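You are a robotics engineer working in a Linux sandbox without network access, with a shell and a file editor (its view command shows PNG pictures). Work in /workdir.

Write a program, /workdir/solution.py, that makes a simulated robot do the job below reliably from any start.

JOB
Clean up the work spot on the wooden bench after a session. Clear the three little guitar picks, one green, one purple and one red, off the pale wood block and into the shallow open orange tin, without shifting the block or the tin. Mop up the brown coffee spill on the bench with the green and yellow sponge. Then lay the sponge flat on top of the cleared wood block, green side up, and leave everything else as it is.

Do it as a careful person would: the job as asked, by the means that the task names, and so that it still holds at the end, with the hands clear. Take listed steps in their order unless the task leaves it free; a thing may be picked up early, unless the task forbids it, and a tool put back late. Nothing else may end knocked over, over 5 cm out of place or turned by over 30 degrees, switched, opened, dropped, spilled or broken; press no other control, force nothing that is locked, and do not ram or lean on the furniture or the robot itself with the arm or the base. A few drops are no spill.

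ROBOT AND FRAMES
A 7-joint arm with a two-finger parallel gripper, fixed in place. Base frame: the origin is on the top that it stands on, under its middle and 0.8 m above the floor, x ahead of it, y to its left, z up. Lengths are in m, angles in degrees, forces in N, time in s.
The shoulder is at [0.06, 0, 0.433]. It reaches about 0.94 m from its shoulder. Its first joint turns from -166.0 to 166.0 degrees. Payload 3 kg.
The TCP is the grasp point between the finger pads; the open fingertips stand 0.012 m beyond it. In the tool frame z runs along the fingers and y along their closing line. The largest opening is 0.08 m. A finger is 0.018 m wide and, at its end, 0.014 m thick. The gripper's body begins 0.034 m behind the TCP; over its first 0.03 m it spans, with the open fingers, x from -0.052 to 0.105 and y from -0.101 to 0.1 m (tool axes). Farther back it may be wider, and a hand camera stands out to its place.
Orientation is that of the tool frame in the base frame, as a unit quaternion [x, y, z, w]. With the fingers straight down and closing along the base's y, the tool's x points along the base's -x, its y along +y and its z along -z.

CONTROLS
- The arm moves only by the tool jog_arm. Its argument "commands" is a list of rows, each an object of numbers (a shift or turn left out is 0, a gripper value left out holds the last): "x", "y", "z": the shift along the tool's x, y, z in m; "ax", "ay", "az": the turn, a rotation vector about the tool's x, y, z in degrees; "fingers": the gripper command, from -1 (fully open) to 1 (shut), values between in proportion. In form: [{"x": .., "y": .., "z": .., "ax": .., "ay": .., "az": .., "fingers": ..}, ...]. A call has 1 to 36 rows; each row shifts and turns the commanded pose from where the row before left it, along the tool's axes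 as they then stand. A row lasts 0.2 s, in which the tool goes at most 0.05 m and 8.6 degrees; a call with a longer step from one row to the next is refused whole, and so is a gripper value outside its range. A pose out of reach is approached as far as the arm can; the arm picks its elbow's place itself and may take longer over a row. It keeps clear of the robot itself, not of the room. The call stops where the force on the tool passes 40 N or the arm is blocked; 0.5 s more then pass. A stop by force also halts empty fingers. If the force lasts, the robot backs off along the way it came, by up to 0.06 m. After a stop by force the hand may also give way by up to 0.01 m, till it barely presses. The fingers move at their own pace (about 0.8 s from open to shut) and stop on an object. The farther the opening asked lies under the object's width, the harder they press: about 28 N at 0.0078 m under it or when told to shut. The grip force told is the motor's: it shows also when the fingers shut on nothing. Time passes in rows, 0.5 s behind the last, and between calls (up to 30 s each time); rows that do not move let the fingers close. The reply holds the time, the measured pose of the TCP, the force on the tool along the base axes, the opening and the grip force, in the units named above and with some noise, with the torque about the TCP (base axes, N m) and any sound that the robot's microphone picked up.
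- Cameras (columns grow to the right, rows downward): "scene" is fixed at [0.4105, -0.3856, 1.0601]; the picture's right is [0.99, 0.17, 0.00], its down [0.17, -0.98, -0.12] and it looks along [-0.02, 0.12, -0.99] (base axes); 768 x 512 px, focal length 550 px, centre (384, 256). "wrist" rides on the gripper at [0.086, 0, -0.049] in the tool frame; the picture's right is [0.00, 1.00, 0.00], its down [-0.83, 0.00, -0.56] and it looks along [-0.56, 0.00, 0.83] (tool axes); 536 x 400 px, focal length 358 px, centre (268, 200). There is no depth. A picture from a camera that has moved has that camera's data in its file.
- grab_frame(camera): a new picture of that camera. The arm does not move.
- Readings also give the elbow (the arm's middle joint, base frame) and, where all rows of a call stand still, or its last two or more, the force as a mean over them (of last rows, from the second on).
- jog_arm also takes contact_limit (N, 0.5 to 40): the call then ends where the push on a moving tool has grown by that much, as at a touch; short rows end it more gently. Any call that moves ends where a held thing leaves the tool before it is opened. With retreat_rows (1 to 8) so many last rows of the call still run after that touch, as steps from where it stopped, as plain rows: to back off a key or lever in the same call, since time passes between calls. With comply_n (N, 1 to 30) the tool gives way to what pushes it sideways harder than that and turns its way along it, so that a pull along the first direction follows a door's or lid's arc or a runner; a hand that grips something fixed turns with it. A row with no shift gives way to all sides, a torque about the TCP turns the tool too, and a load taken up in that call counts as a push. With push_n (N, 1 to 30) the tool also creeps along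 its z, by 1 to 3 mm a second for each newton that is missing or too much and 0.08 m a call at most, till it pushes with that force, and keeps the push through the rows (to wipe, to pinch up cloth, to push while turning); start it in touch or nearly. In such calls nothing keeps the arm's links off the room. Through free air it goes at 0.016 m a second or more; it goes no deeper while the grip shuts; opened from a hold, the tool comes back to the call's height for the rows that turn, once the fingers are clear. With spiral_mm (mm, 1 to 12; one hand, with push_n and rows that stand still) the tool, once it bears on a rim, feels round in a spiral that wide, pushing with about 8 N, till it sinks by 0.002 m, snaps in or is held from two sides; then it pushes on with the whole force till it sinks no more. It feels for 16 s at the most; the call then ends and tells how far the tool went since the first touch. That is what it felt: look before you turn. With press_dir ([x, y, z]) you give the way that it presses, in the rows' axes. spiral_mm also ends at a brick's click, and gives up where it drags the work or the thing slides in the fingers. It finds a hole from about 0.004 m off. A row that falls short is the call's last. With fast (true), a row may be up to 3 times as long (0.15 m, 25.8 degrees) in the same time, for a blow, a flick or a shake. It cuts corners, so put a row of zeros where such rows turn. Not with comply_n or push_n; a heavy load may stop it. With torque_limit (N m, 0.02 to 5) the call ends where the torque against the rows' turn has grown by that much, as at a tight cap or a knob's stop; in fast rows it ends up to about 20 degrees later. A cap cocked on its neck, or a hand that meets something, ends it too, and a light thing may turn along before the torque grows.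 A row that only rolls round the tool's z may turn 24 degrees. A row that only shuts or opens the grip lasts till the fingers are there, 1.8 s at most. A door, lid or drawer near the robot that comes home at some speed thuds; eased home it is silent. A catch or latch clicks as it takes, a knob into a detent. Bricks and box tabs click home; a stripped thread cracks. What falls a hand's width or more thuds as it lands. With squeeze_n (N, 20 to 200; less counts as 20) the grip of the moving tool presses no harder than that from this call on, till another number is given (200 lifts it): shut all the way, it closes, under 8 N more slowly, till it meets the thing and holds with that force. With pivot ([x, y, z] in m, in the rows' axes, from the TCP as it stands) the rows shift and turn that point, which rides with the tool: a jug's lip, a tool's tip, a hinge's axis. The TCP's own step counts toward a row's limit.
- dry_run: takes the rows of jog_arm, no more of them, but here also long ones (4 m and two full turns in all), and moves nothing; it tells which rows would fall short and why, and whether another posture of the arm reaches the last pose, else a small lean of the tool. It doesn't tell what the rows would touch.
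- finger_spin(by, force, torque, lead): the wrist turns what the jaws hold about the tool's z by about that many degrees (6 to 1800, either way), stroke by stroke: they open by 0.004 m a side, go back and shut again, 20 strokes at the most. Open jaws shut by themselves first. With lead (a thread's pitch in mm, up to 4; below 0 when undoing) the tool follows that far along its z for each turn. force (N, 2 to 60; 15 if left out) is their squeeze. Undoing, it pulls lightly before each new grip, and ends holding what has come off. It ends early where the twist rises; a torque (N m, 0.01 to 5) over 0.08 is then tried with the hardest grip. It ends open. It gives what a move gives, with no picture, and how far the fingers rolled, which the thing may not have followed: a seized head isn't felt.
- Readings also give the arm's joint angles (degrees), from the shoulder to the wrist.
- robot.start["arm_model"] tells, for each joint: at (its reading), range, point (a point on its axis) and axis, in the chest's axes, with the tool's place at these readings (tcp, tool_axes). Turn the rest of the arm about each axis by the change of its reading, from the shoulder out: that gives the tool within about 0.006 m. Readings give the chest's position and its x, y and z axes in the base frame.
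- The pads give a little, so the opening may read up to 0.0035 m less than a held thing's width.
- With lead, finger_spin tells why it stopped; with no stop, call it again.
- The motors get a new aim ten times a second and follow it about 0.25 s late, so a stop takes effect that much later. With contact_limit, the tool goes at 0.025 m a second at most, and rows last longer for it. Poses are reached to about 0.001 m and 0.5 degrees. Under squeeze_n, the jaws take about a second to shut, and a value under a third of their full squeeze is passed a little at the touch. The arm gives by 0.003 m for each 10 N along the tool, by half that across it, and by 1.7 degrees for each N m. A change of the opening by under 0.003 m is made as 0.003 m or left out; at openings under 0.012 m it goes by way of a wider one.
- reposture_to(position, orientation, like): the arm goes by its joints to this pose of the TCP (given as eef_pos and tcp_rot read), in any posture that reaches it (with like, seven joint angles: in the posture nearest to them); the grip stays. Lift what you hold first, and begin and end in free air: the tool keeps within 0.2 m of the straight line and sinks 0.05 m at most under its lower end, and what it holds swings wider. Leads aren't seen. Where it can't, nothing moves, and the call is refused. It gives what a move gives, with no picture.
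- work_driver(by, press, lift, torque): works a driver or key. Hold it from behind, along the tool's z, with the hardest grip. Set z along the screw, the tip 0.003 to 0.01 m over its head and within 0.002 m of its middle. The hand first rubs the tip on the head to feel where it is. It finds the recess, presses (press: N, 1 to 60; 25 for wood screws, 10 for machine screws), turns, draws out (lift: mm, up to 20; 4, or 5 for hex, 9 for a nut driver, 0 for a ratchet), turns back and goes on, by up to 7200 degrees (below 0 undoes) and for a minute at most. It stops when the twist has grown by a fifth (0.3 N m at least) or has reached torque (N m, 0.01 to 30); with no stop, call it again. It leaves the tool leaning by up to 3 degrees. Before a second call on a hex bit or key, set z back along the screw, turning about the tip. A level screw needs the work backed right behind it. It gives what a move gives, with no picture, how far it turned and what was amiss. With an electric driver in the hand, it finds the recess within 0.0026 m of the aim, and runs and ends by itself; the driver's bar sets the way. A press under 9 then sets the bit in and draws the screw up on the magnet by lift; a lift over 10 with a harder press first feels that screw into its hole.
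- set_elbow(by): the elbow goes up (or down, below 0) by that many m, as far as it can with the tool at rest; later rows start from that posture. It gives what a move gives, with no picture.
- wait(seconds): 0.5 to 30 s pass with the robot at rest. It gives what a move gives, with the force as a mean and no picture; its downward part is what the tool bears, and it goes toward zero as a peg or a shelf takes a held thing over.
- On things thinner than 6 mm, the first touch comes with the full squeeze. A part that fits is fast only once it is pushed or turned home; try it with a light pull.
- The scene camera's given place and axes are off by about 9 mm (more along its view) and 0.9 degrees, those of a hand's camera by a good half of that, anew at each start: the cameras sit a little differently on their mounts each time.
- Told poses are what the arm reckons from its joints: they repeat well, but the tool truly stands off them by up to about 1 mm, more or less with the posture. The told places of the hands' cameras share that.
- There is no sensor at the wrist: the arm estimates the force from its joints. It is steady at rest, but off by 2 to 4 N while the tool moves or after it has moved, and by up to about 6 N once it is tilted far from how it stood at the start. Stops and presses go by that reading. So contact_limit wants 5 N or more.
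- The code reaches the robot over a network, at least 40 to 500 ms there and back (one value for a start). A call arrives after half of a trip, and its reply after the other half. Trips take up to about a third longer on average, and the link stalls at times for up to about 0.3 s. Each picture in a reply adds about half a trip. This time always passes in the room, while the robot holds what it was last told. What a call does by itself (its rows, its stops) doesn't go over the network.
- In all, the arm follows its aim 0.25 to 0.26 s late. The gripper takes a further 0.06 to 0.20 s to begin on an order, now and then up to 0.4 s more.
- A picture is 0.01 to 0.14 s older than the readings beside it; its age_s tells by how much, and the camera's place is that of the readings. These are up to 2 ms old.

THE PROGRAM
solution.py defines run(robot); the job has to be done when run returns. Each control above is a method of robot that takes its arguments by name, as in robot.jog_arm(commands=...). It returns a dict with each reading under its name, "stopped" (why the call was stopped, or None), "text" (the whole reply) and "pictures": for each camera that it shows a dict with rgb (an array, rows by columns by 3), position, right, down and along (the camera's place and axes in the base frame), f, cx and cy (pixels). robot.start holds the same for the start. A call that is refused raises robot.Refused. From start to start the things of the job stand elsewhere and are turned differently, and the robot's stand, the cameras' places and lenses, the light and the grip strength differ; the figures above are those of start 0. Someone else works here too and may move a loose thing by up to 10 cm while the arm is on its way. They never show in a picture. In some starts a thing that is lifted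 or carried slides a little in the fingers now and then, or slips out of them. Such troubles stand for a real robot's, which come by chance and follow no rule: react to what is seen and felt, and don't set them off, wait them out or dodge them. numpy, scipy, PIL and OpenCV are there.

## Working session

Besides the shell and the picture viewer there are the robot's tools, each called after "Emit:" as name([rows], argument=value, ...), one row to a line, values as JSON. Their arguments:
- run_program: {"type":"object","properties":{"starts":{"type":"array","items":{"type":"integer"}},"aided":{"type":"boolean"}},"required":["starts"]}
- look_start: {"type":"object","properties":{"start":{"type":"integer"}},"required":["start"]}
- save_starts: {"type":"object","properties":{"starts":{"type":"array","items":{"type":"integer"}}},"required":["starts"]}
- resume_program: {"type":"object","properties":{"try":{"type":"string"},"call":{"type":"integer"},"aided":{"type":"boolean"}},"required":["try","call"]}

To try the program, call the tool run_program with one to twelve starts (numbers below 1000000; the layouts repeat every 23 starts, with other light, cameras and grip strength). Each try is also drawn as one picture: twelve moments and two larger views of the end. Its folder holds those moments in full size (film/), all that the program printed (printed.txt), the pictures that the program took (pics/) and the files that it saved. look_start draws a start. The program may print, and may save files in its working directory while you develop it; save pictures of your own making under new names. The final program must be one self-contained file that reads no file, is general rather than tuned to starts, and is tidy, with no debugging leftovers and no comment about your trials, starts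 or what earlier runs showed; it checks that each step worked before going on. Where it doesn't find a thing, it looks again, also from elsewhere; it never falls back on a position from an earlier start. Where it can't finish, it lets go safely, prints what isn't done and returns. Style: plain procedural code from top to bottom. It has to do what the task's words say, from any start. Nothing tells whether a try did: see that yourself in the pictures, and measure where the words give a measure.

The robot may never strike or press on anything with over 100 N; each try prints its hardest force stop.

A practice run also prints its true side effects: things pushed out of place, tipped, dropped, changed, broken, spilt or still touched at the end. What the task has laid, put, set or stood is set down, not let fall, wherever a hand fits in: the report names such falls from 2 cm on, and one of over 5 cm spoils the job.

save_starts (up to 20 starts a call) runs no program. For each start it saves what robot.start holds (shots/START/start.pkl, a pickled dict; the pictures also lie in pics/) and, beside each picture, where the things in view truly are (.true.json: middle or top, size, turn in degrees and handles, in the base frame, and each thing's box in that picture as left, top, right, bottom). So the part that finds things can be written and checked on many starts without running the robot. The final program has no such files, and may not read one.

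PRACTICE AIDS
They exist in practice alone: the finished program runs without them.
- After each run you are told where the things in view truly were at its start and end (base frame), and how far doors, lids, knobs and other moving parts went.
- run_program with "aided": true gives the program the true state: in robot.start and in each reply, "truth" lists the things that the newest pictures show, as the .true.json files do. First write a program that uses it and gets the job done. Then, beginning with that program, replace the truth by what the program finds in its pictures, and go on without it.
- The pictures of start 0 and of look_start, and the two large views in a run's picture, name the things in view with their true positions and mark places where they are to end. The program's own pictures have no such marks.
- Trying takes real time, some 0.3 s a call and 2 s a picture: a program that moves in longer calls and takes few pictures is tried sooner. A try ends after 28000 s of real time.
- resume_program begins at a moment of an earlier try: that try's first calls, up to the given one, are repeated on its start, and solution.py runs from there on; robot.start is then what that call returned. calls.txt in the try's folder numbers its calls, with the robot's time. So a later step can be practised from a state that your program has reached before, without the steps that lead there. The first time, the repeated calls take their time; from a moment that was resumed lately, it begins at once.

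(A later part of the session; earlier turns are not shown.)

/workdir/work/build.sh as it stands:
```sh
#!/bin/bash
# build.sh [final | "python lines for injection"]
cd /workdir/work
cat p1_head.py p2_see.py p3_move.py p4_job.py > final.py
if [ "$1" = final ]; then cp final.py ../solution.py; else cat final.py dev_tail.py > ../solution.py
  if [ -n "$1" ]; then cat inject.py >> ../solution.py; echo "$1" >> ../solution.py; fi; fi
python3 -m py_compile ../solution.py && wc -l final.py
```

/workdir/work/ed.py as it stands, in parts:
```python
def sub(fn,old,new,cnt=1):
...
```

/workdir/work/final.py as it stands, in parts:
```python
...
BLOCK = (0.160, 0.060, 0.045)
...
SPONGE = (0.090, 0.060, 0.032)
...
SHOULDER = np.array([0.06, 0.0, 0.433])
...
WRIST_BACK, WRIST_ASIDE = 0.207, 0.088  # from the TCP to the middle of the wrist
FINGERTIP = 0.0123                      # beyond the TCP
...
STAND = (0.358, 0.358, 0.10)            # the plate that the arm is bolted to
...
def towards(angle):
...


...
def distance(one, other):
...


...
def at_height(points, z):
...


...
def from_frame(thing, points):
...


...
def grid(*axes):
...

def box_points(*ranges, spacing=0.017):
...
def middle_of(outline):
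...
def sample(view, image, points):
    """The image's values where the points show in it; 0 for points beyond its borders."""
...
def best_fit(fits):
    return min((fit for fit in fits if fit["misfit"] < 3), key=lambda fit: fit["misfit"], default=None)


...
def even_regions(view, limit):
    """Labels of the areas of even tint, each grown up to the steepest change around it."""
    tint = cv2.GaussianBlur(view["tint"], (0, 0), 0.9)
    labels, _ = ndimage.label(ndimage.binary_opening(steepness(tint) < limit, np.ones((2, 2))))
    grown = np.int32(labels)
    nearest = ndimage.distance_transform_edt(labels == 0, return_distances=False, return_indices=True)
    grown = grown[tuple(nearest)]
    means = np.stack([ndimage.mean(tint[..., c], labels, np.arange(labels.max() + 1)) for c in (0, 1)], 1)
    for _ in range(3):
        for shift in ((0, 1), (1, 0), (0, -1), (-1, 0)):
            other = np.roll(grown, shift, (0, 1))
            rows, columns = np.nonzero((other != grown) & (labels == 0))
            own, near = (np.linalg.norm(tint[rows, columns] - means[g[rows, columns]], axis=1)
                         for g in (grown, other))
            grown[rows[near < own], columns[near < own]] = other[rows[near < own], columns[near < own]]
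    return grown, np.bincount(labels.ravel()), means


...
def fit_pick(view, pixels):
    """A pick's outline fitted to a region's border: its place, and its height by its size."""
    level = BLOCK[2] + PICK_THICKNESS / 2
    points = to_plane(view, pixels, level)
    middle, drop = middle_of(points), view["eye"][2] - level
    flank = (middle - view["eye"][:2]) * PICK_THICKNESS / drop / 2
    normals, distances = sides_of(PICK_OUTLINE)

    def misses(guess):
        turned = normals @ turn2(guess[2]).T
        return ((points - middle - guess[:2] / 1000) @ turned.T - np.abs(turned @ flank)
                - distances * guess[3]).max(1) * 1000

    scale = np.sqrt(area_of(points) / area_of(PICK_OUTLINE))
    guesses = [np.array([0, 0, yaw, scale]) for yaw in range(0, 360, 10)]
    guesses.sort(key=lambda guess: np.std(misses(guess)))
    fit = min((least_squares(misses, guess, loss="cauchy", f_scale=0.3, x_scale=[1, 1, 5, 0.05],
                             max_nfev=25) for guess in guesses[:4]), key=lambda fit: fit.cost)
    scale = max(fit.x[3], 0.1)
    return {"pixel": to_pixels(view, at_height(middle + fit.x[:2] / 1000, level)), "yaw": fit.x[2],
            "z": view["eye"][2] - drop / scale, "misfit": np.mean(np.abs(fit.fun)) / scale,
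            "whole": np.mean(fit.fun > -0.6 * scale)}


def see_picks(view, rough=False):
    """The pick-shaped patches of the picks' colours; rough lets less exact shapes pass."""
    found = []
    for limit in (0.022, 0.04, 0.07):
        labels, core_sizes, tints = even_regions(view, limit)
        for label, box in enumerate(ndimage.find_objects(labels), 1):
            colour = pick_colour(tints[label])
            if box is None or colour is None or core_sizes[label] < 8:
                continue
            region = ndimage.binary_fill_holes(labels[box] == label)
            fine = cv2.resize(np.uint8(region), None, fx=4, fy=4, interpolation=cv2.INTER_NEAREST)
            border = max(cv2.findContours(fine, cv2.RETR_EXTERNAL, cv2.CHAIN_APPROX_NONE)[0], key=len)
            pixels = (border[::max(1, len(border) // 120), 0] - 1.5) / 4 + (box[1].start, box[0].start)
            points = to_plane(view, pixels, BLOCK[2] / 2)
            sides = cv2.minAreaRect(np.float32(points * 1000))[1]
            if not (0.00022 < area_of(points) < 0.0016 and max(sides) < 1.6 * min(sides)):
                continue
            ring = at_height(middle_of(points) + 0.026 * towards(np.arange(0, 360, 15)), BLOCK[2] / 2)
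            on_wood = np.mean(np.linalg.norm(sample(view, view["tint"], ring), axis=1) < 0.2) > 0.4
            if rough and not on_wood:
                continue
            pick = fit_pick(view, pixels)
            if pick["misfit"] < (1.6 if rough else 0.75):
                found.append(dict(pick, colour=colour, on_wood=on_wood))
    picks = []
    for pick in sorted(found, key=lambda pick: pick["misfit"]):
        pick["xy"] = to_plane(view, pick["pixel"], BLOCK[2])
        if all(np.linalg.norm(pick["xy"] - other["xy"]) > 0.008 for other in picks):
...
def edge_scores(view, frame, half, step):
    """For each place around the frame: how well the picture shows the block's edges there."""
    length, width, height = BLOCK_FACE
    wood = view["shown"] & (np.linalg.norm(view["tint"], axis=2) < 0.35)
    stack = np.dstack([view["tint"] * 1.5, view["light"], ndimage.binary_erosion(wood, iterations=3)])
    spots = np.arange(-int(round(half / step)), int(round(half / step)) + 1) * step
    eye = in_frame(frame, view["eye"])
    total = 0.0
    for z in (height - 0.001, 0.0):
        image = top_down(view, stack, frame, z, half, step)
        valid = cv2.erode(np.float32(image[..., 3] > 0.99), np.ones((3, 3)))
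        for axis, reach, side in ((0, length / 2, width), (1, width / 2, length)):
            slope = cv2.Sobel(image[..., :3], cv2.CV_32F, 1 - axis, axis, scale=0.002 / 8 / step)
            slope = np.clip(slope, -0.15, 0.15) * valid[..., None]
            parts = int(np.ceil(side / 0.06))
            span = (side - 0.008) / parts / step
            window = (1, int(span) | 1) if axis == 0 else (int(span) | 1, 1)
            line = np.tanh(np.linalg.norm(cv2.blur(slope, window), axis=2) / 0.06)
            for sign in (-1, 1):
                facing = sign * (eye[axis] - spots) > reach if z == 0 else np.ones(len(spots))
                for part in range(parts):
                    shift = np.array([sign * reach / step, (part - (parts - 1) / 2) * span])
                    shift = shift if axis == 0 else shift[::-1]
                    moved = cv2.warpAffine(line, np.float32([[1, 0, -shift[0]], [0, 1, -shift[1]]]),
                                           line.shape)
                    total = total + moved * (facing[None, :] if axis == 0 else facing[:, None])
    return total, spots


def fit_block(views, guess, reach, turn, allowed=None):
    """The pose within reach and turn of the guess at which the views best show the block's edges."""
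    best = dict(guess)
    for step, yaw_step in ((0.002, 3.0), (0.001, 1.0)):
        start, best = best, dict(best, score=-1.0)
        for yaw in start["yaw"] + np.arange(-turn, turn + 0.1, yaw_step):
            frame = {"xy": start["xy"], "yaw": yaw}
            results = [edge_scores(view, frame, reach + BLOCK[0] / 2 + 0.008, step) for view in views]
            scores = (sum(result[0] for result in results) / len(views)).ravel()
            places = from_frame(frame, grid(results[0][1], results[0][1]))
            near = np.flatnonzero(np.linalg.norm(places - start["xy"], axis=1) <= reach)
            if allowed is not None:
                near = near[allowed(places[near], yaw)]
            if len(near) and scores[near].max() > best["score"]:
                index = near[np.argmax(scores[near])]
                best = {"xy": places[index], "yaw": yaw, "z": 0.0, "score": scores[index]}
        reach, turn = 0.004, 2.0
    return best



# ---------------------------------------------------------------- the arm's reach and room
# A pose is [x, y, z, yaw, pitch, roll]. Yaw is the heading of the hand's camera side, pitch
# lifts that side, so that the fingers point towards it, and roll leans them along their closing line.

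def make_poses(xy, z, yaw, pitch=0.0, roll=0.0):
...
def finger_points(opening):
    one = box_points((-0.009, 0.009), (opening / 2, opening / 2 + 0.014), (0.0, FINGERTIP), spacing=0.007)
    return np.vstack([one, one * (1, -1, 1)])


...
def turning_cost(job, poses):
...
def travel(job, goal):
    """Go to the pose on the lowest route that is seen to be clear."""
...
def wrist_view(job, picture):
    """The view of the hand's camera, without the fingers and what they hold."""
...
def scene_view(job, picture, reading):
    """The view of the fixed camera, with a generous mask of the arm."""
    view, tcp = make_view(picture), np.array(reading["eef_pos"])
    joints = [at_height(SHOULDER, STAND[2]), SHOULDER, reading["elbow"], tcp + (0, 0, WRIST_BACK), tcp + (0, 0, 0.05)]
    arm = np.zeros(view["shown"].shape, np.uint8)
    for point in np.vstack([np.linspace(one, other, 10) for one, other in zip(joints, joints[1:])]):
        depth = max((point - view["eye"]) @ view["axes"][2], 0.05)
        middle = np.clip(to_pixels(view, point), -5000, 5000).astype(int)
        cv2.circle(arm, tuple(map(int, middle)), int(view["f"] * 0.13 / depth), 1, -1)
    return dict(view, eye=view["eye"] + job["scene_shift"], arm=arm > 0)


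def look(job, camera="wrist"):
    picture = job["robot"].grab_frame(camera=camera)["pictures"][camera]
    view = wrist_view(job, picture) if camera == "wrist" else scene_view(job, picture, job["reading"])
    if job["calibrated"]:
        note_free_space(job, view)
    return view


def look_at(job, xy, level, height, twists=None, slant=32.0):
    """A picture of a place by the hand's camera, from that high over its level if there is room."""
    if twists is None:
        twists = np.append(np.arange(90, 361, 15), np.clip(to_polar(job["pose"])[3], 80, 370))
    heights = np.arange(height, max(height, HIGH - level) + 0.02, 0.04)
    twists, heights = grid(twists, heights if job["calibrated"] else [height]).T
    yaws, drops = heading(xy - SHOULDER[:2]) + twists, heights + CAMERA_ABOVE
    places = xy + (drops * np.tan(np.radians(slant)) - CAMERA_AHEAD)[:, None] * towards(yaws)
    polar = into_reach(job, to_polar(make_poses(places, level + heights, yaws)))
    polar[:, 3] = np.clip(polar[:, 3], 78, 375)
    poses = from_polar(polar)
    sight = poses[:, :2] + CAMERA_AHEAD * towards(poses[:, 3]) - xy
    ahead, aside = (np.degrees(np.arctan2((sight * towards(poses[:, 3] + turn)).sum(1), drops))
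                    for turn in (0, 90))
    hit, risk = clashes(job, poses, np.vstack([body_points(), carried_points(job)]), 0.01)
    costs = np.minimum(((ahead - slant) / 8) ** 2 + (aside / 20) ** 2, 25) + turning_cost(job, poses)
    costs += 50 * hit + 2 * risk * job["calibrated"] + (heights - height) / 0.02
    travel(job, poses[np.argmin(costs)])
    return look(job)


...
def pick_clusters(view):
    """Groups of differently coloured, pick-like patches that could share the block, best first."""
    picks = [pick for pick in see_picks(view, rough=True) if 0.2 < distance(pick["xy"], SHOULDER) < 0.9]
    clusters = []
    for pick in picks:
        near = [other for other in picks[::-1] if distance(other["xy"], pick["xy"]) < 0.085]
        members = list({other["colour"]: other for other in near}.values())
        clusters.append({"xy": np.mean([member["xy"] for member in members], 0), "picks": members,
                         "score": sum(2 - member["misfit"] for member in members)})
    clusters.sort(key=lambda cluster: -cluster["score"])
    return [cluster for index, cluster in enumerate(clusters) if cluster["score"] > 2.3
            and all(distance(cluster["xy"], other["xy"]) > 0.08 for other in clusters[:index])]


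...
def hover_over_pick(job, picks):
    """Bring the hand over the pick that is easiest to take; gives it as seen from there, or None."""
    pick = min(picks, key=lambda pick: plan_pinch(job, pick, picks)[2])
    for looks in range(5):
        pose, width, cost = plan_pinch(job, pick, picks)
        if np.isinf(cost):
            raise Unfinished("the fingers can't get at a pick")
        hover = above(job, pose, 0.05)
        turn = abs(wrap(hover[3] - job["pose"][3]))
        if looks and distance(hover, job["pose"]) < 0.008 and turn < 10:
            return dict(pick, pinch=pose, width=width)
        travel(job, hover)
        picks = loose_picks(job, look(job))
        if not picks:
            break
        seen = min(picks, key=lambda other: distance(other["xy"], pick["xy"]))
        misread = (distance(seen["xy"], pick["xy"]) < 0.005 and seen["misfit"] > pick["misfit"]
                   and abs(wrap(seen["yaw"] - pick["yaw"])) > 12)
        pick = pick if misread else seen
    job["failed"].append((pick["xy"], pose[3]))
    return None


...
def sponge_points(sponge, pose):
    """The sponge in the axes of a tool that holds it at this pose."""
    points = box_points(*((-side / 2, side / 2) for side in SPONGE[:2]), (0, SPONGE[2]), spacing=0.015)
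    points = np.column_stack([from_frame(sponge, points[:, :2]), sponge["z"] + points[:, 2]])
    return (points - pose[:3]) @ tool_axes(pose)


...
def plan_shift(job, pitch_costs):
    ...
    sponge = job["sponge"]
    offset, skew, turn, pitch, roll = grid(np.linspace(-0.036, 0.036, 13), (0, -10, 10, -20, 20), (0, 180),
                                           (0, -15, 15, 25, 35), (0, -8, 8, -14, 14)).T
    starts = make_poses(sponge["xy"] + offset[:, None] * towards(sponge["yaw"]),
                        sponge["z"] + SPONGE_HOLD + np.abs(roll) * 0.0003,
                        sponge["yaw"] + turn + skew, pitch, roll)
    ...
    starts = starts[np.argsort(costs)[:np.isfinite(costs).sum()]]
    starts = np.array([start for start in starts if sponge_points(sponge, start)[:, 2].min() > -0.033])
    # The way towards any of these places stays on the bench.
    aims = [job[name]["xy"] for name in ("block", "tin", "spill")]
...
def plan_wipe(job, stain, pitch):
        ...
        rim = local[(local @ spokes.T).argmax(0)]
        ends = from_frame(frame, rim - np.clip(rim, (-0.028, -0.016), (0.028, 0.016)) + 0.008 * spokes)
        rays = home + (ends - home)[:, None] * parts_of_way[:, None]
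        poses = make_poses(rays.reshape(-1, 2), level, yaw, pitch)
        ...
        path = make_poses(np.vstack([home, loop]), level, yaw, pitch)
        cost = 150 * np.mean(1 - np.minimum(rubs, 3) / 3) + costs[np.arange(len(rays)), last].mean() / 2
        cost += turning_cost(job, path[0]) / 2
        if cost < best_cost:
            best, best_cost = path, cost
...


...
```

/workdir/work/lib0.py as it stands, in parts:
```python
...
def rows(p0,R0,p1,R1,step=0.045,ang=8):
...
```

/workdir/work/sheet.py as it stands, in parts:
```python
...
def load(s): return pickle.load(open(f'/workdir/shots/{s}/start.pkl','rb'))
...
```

```bash
cd /workdir/work; mkdir -p old/v21 && cp p?_*.py final.py old/v21/; cat ed.py; python3 - <<'E'
from ed import sub
f='p2_see.py'
sub(f,'''    return min((fit for fit in fits if fit["misfit"] < 3), key=lambda fit: fit["misfit"], default=None)
''','''    good = [fit for fit in fits if fit["misfit"] < 3]
    return min(good, key=lambda fit: fit["misfit"], default=None)
''')
sub(f,'''    grown = np.int32(labels)
    nearest = ndimage.distance_transform_edt(labels == 0, return_distances=False, return_indices=True)
    grown = grown[tuple(nearest)]
    means = np.stack([ndimage.mean(tint[..., c], labels, np.arange(labels.max() + 1)) for c in (0, 1)], 1)
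''','''    _, nearest = ndimage.distance_transform_edt(labels == 0, return_indices=True)
    grown, numbers = labels[tuple(nearest)], np.arange(labels.max() + 1)
    means = np.stack([ndimage.mean(tint[..., part], labels, numbers) for part in (0, 1)], 1)
''')
sub(f,'''            own, near = (np.linalg.norm(tint[rows, columns] - means[g[rows, columns]], axis=1)
                         for g in (grown, other))
            grown[rows[near < own], columns[near < own]] = other[rows[near < own], columns[near < own]]
''','''            own, near = (np.linalg.norm(tint[rows, columns] - means[choice[rows, columns]], axis=1)
                         for choice in (grown, other))
            better = rows[near < own], columns[near < own]
            grown[better] = other[better]
''')
sub(f,'''            "z": view["eye"][2] - drop / scale, "misfit": np.mean(np.abs(fit.fun)) / scale,
            "whole": np.mean(fit.fun > -0.6 * scale)}
''','''            "z": view["eye"][2] - drop / scale, "misfit": np.mean(np.abs(fit.fun)) / scale}


def border_pixels(region):
    """Evenly spaced points on the outer edge of a mask's outermost pixels."""
    filled = np.uint8(ndimage.binary_fill_holes(region))
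    fine = cv2.resize(filled, None, fx=4, fy=4, interpolation=cv2.INTER_NEAREST)
    border = max(cv2.findContours(fine, cv2.RETR_EXTERNAL, cv2.CHAIN_APPROX_NONE)[0], key=len)
    return (border[::max(1, len(border) // 120), 0] - 1.5) / 4
''')
sub(f,'''            region = ndimage.binary_fill_holes(labels[box] == label)
            fine = cv2.resize(np.uint8(region), None, fx=4, fy=4, interpolation=cv2.INTER_NEAREST)
            border = max(cv2.findContours(fine, cv2.RETR_EXTERNAL, cv2.CHAIN_APPROX_NONE)[0], key=len)
            pixels = (border[::max(1, len(border) // 120), 0] - 1.5) / 4 + (box[1].start, box[0].start)
''','''            pixels = border_pixels(labels[box] == label) + (box[1].start, box[0].start)
''')
sub(f,'''            ring = at_height(middle_of(points) + 0.026 * towards(np.arange(0, 360, 15)), BLOCK[2] / 2)
            on_wood = np.mean(np.linalg.norm(sample(view, view["tint"], ring), axis=1) < 0.2) > 0.4
''','''            ring = middle_of(points) + 0.026 * towards(np.arange(0, 360, 15))
            around = sample(view, view["tint"], at_height(ring, BLOCK[2] / 2))
            on_wood = np.mean(np.linalg.norm(around, axis=1) < 0.2) > 0.4
''')
sub(f,'''    wood = view["shown"] & (np.linalg.norm(view["tint"], axis=2) < 0.35)
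    stack = np.dstack([view["tint"] * 1.5, view["light"], ndimage.binary_erosion(wood, iterations=3)])
''','''    wood = view["shown"] & (np.linalg.norm(view["tint"], axis=2) < 0.35)
    wood = ndimage.binary_erosion(wood, iterations=3)
    stack = np.dstack([view["tint"] * 1.5, view["light"], wood])
''')
sub(f,'''"""The pose within reach and turn of the guess at which the views best show the block's edges."""''','''"""The pose, within reach and turn of the guess, that best fits the edges in the views."""''')
sub(f,'''            results = [edge_scores(view, frame, reach + BLOCK[0] / 2 + 0.008, step) for view in views]
''','''            results = [edge_scores(view, frame, half, step) for view in views]
''')
sub(f,'''        start, best = best, dict(best, score=-1.0)
''','''        start, best, half = best, dict(best, score=-1.0), reach + BLOCK[0] / 2 + 0.008
''')
f='p3_move.py'
sub(f,'''# A pose is [x, y, z, yaw, pitch, roll]. Yaw is the heading of the hand's camera side, pitch
# lifts that side, so that the fingers point towards it, and roll leans them along their closing line.
''','''# A pose is [x, y, z, yaw, pitch, roll]. Yaw is the heading of the hand's camera side. Pitch lifts
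# that side, so that the fingers point towards it. Roll leans them along their closing line.
''')
sub(f,'''    one = box_points((-0.009, 0.009), (opening / 2, opening / 2 + 0.014), (0.0, FINGERTIP), spacing=0.007)
''','''    one = box_points((-0.009, 0.009), (opening / 2, opening / 2 + 0.014), (0.0, FINGERTIP),
                     spacing=0.007)
''')
sub(f,'''    joints = [at_height(SHOULDER, STAND[2]), SHOULDER, reading["elbow"], tcp + (0, 0, WRIST_BACK), tcp + (0, 0, 0.05)]
''','''    joints = [at_height(SHOULDER, STAND[2]), SHOULDER, reading["elbow"],
              tcp + (0, 0, WRIST_BACK), tcp + (0, 0, 0.05)]
''')
sub(f,'''    view = wrist_view(job, picture) if camera == "wrist" else scene_view(job, picture, job["reading"])
''','''    if camera == "wrist":
        view = wrist_view(job, picture)
    else:
        view = scene_view(job, picture, job["reading"])
''')
sub(f,'''    costs = np.minimum(((ahead - slant) / 8) ** 2 + (aside / 20) ** 2, 25) + turning_cost(job, poses)
''','''    costs = turning_cost(job, poses) + np.minimum(((ahead - slant) / 8) ** 2 + (aside / 20) ** 2, 25)
''')
sub(f,'''    costs = turning_cost(job, poses) + np.minimum(((ahead - slant) / 8) ** 2 + (aside / 20) ** 2, 25)
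    costs += 50 * hit + 2 * risk * job["calibrated"] + (heights - height) / 0.02
    travel(job, poses[np.argmin(costs)])
''','''    costs = np.minimum(((ahead - slant) / 8) ** 2 + (aside / 20) ** 2, 25)
    costs += 50 * hit + 2 * risk * job["calibrated"] + (heights - height) / 0.02
    travel(job, poses[np.argmin(costs + turning_cost(job, poses))])
''')
f='p4_job.py'
sub(f,'''    picks = [pick for pick in see_picks(view, rough=True) if 0.2 < distance(pick["xy"], SHOULDER) < 0.9]
''','''    picks = [pick for pick in see_picks(view, rough=True)
             if 0.2 < distance(pick["xy"], SHOULDER) < 0.9]
''')
sub(f,'''"""Bring the hand over the pick that is easiest to take; gives it as seen from there, or None."""''','''"""Bring the hand over the easiest pick; gives that pick as seen from there, or None."""''')
sub(f,'''    points = box_points(*((-side / 2, side / 2) for side in SPONGE[:2]), (0, SPONGE[2]), spacing=0.015)
''','''    length, width, height = SPONGE
    points = box_points((-length / 2, length / 2), (-width / 2, width / 2), (0, height),
                        spacing=0.015)
''')
sub(f,'''    offset, skew, turn, pitch, roll = grid(np.linspace(-0.036, 0.036, 13), (0, -10, 10, -20, 20), (0, 180),
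                                           (0, -15, 15, 25, 35), (0, -8, 8, -14, 14)).T
''','''    offset, skew, turn, pitch, roll = grid(
        np.linspace(-0.036, 0.036, 13), (0, -10, 10, -20, 20), (0, 180),
        (0, -15, 15, 25, 35), (0, -8, 8, -14, 14)).T
''')
sub(f,'''    starts = np.array([start for start in starts if sponge_points(sponge, start)[:, 2].min() > -0.033])
''','''    starts = [start for start in starts if sponge_points(sponge, start)[:, 2].min() > -0.033]
''')
sub(f,'''        ends = from_frame(frame, rim - np.clip(rim, (-0.028, -0.016), (0.028, 0.016)) + 0.008 * spokes)
''','''        beyond_sponge = rim - np.clip(rim, (-0.028, -0.016), (0.028, 0.016))
        ends = from_frame(frame, beyond_sponge + 0.008 * spokes)
''')
sub(f,'''        cost = 150 * np.mean(1 - np.minimum(rubs, 3) / 3) + costs[np.arange(len(rays)), last].mean() / 2
        cost += turning_cost(job, path[0]) / 2
''','''        cost = 150 * np.mean(1 - np.minimum(rubs, 3) / 3)
        cost += (costs[np.arange(len(rays)), last].mean() + turning_cost(job, path[0])) / 2
''')
E
./build.sh;  awk 'length>100{print FILENAME":"FNR": "$0}' final.py; sed -n 56,70p final.py; grep -n -B3 -A1 '^# -----' final.py | cat -A | cut -c1-60 | head -70
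```

```text
def sub(fn,old,new,cnt=1):
    s=open(fn).read(); assert s.count(old)>=1,(fn,old)
    if cnt: assert s.count(old)==cnt,(old,s.count(old))
    open(fn,'w').write(s.replace(old,new))
def between(fn,a,b,new):
    s=open(fn).read(); i=s.index(a); j=s.index(b,i+1); open(fn,'w').write(s[:i]+new+s[j:])
1561 final.py
MAP_LEVELS = (0.0, 0.015, 0.03, 0.045, 0.06, 0.08, 0.10, 0.13, 0.17, 0.23)


class Unfinished(Exception):
    """A step can't be completed."""



# ---------------------------------------------------------------- plane geometry

def turn2(angle):
    c, s = np.cos(np.radians(angle)), np.sin(np.radians(angle))
    return np.array([[c, -s], [s, c]])


61-$
62-$
63-$
64:# -------------------------------------------------------
65-$
--$
138-    return np.array([moments["m10"], moments["m01"]]) / 
139-$
140-$
141:# ------------------------------------------------------
142-$
--$
226-    return ndimage.binary_closing(woody[labels] & (label
227-$
228-$
229:# ------------------------------------------------------
230-$
--$
465-$
466-$
467-$
468:# ------------------------------------------------------
469-# A pose is [x, y, z, yaw, pitch, roll]. Yaw is the head
--$
651-    return np.abs(to_polar(poses)[..., 3] - to_polar(job
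652-$
653-$
654:# ------------------------------------------------------
655-$
--$
795-        travel(job, from_polar(make_poses(place, HIGH, t
796-$
797-$
798:# ------------------------------------------------------
799-$
--$
897-    return found$
898-$
899-$
900:# ------------------------------------------------------
901-$
--$
1037-    return False$
1038-$
1039-$
1040:# -----------------------------------------------------
1041-$
--$
1269-    raise Unfinished("a pick won't stay in the fingers"
1270-$
1271-$
1272:# -----------------------------------------------------
1273-$
--$
1410-    return dict(job["block"], z=BLOCK[2])$
1411-$
1412-$
1413:# -----------------------------------------------------
1414-$
--$
1496-    return False$
1497-$
1498-$
1499:# -----------------------------------------------------
1500-$
--$
1523-    raise Unfinished("the sponge doesn't stay on the bl
1524-$
1525-$
1526:# -----------------------------------------------------
```

```bash
cd /workdir/work; python3 - <<'E'
for f,lead in (('p1_head.py',''),('p2_see.py','\n\n'),('p3_move.py','\n\n'),('p4_job.py','\n\n')):
    s=open(f).read().strip('\n')+'\n'; open(f,'w').write(lead+s)
E
./build.sh; python3 - <<'E'
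import re
s=open('/workdir/work/final.py').read(); print(len(re.findall(r'\n{4,}',s)), len(re.findall(r' +\n',s)))
# same answers as before the tidy-up?
import pickle,numpy as np,glob
A={};B={}
exec(open('/workdir/work/old/v21/final.py').read(),A); exec(s,B)
for n in (3,9,21):
    st=pickle.load(open('/workdir/shots/%d/start.pkl'%n,'rb'))
    r=[[(p['colour'],np.round(p['xy'],5).tolist()) for p in M['see_picks'](M['make_view'](st['pictures']['scene']),True)] for M in (A,B)]
    print(n,r[0]==r[1],len(r[0]))
E
```

```text
1559 final.py
0 0
3 True 6
9 True 5
21 True 7
```

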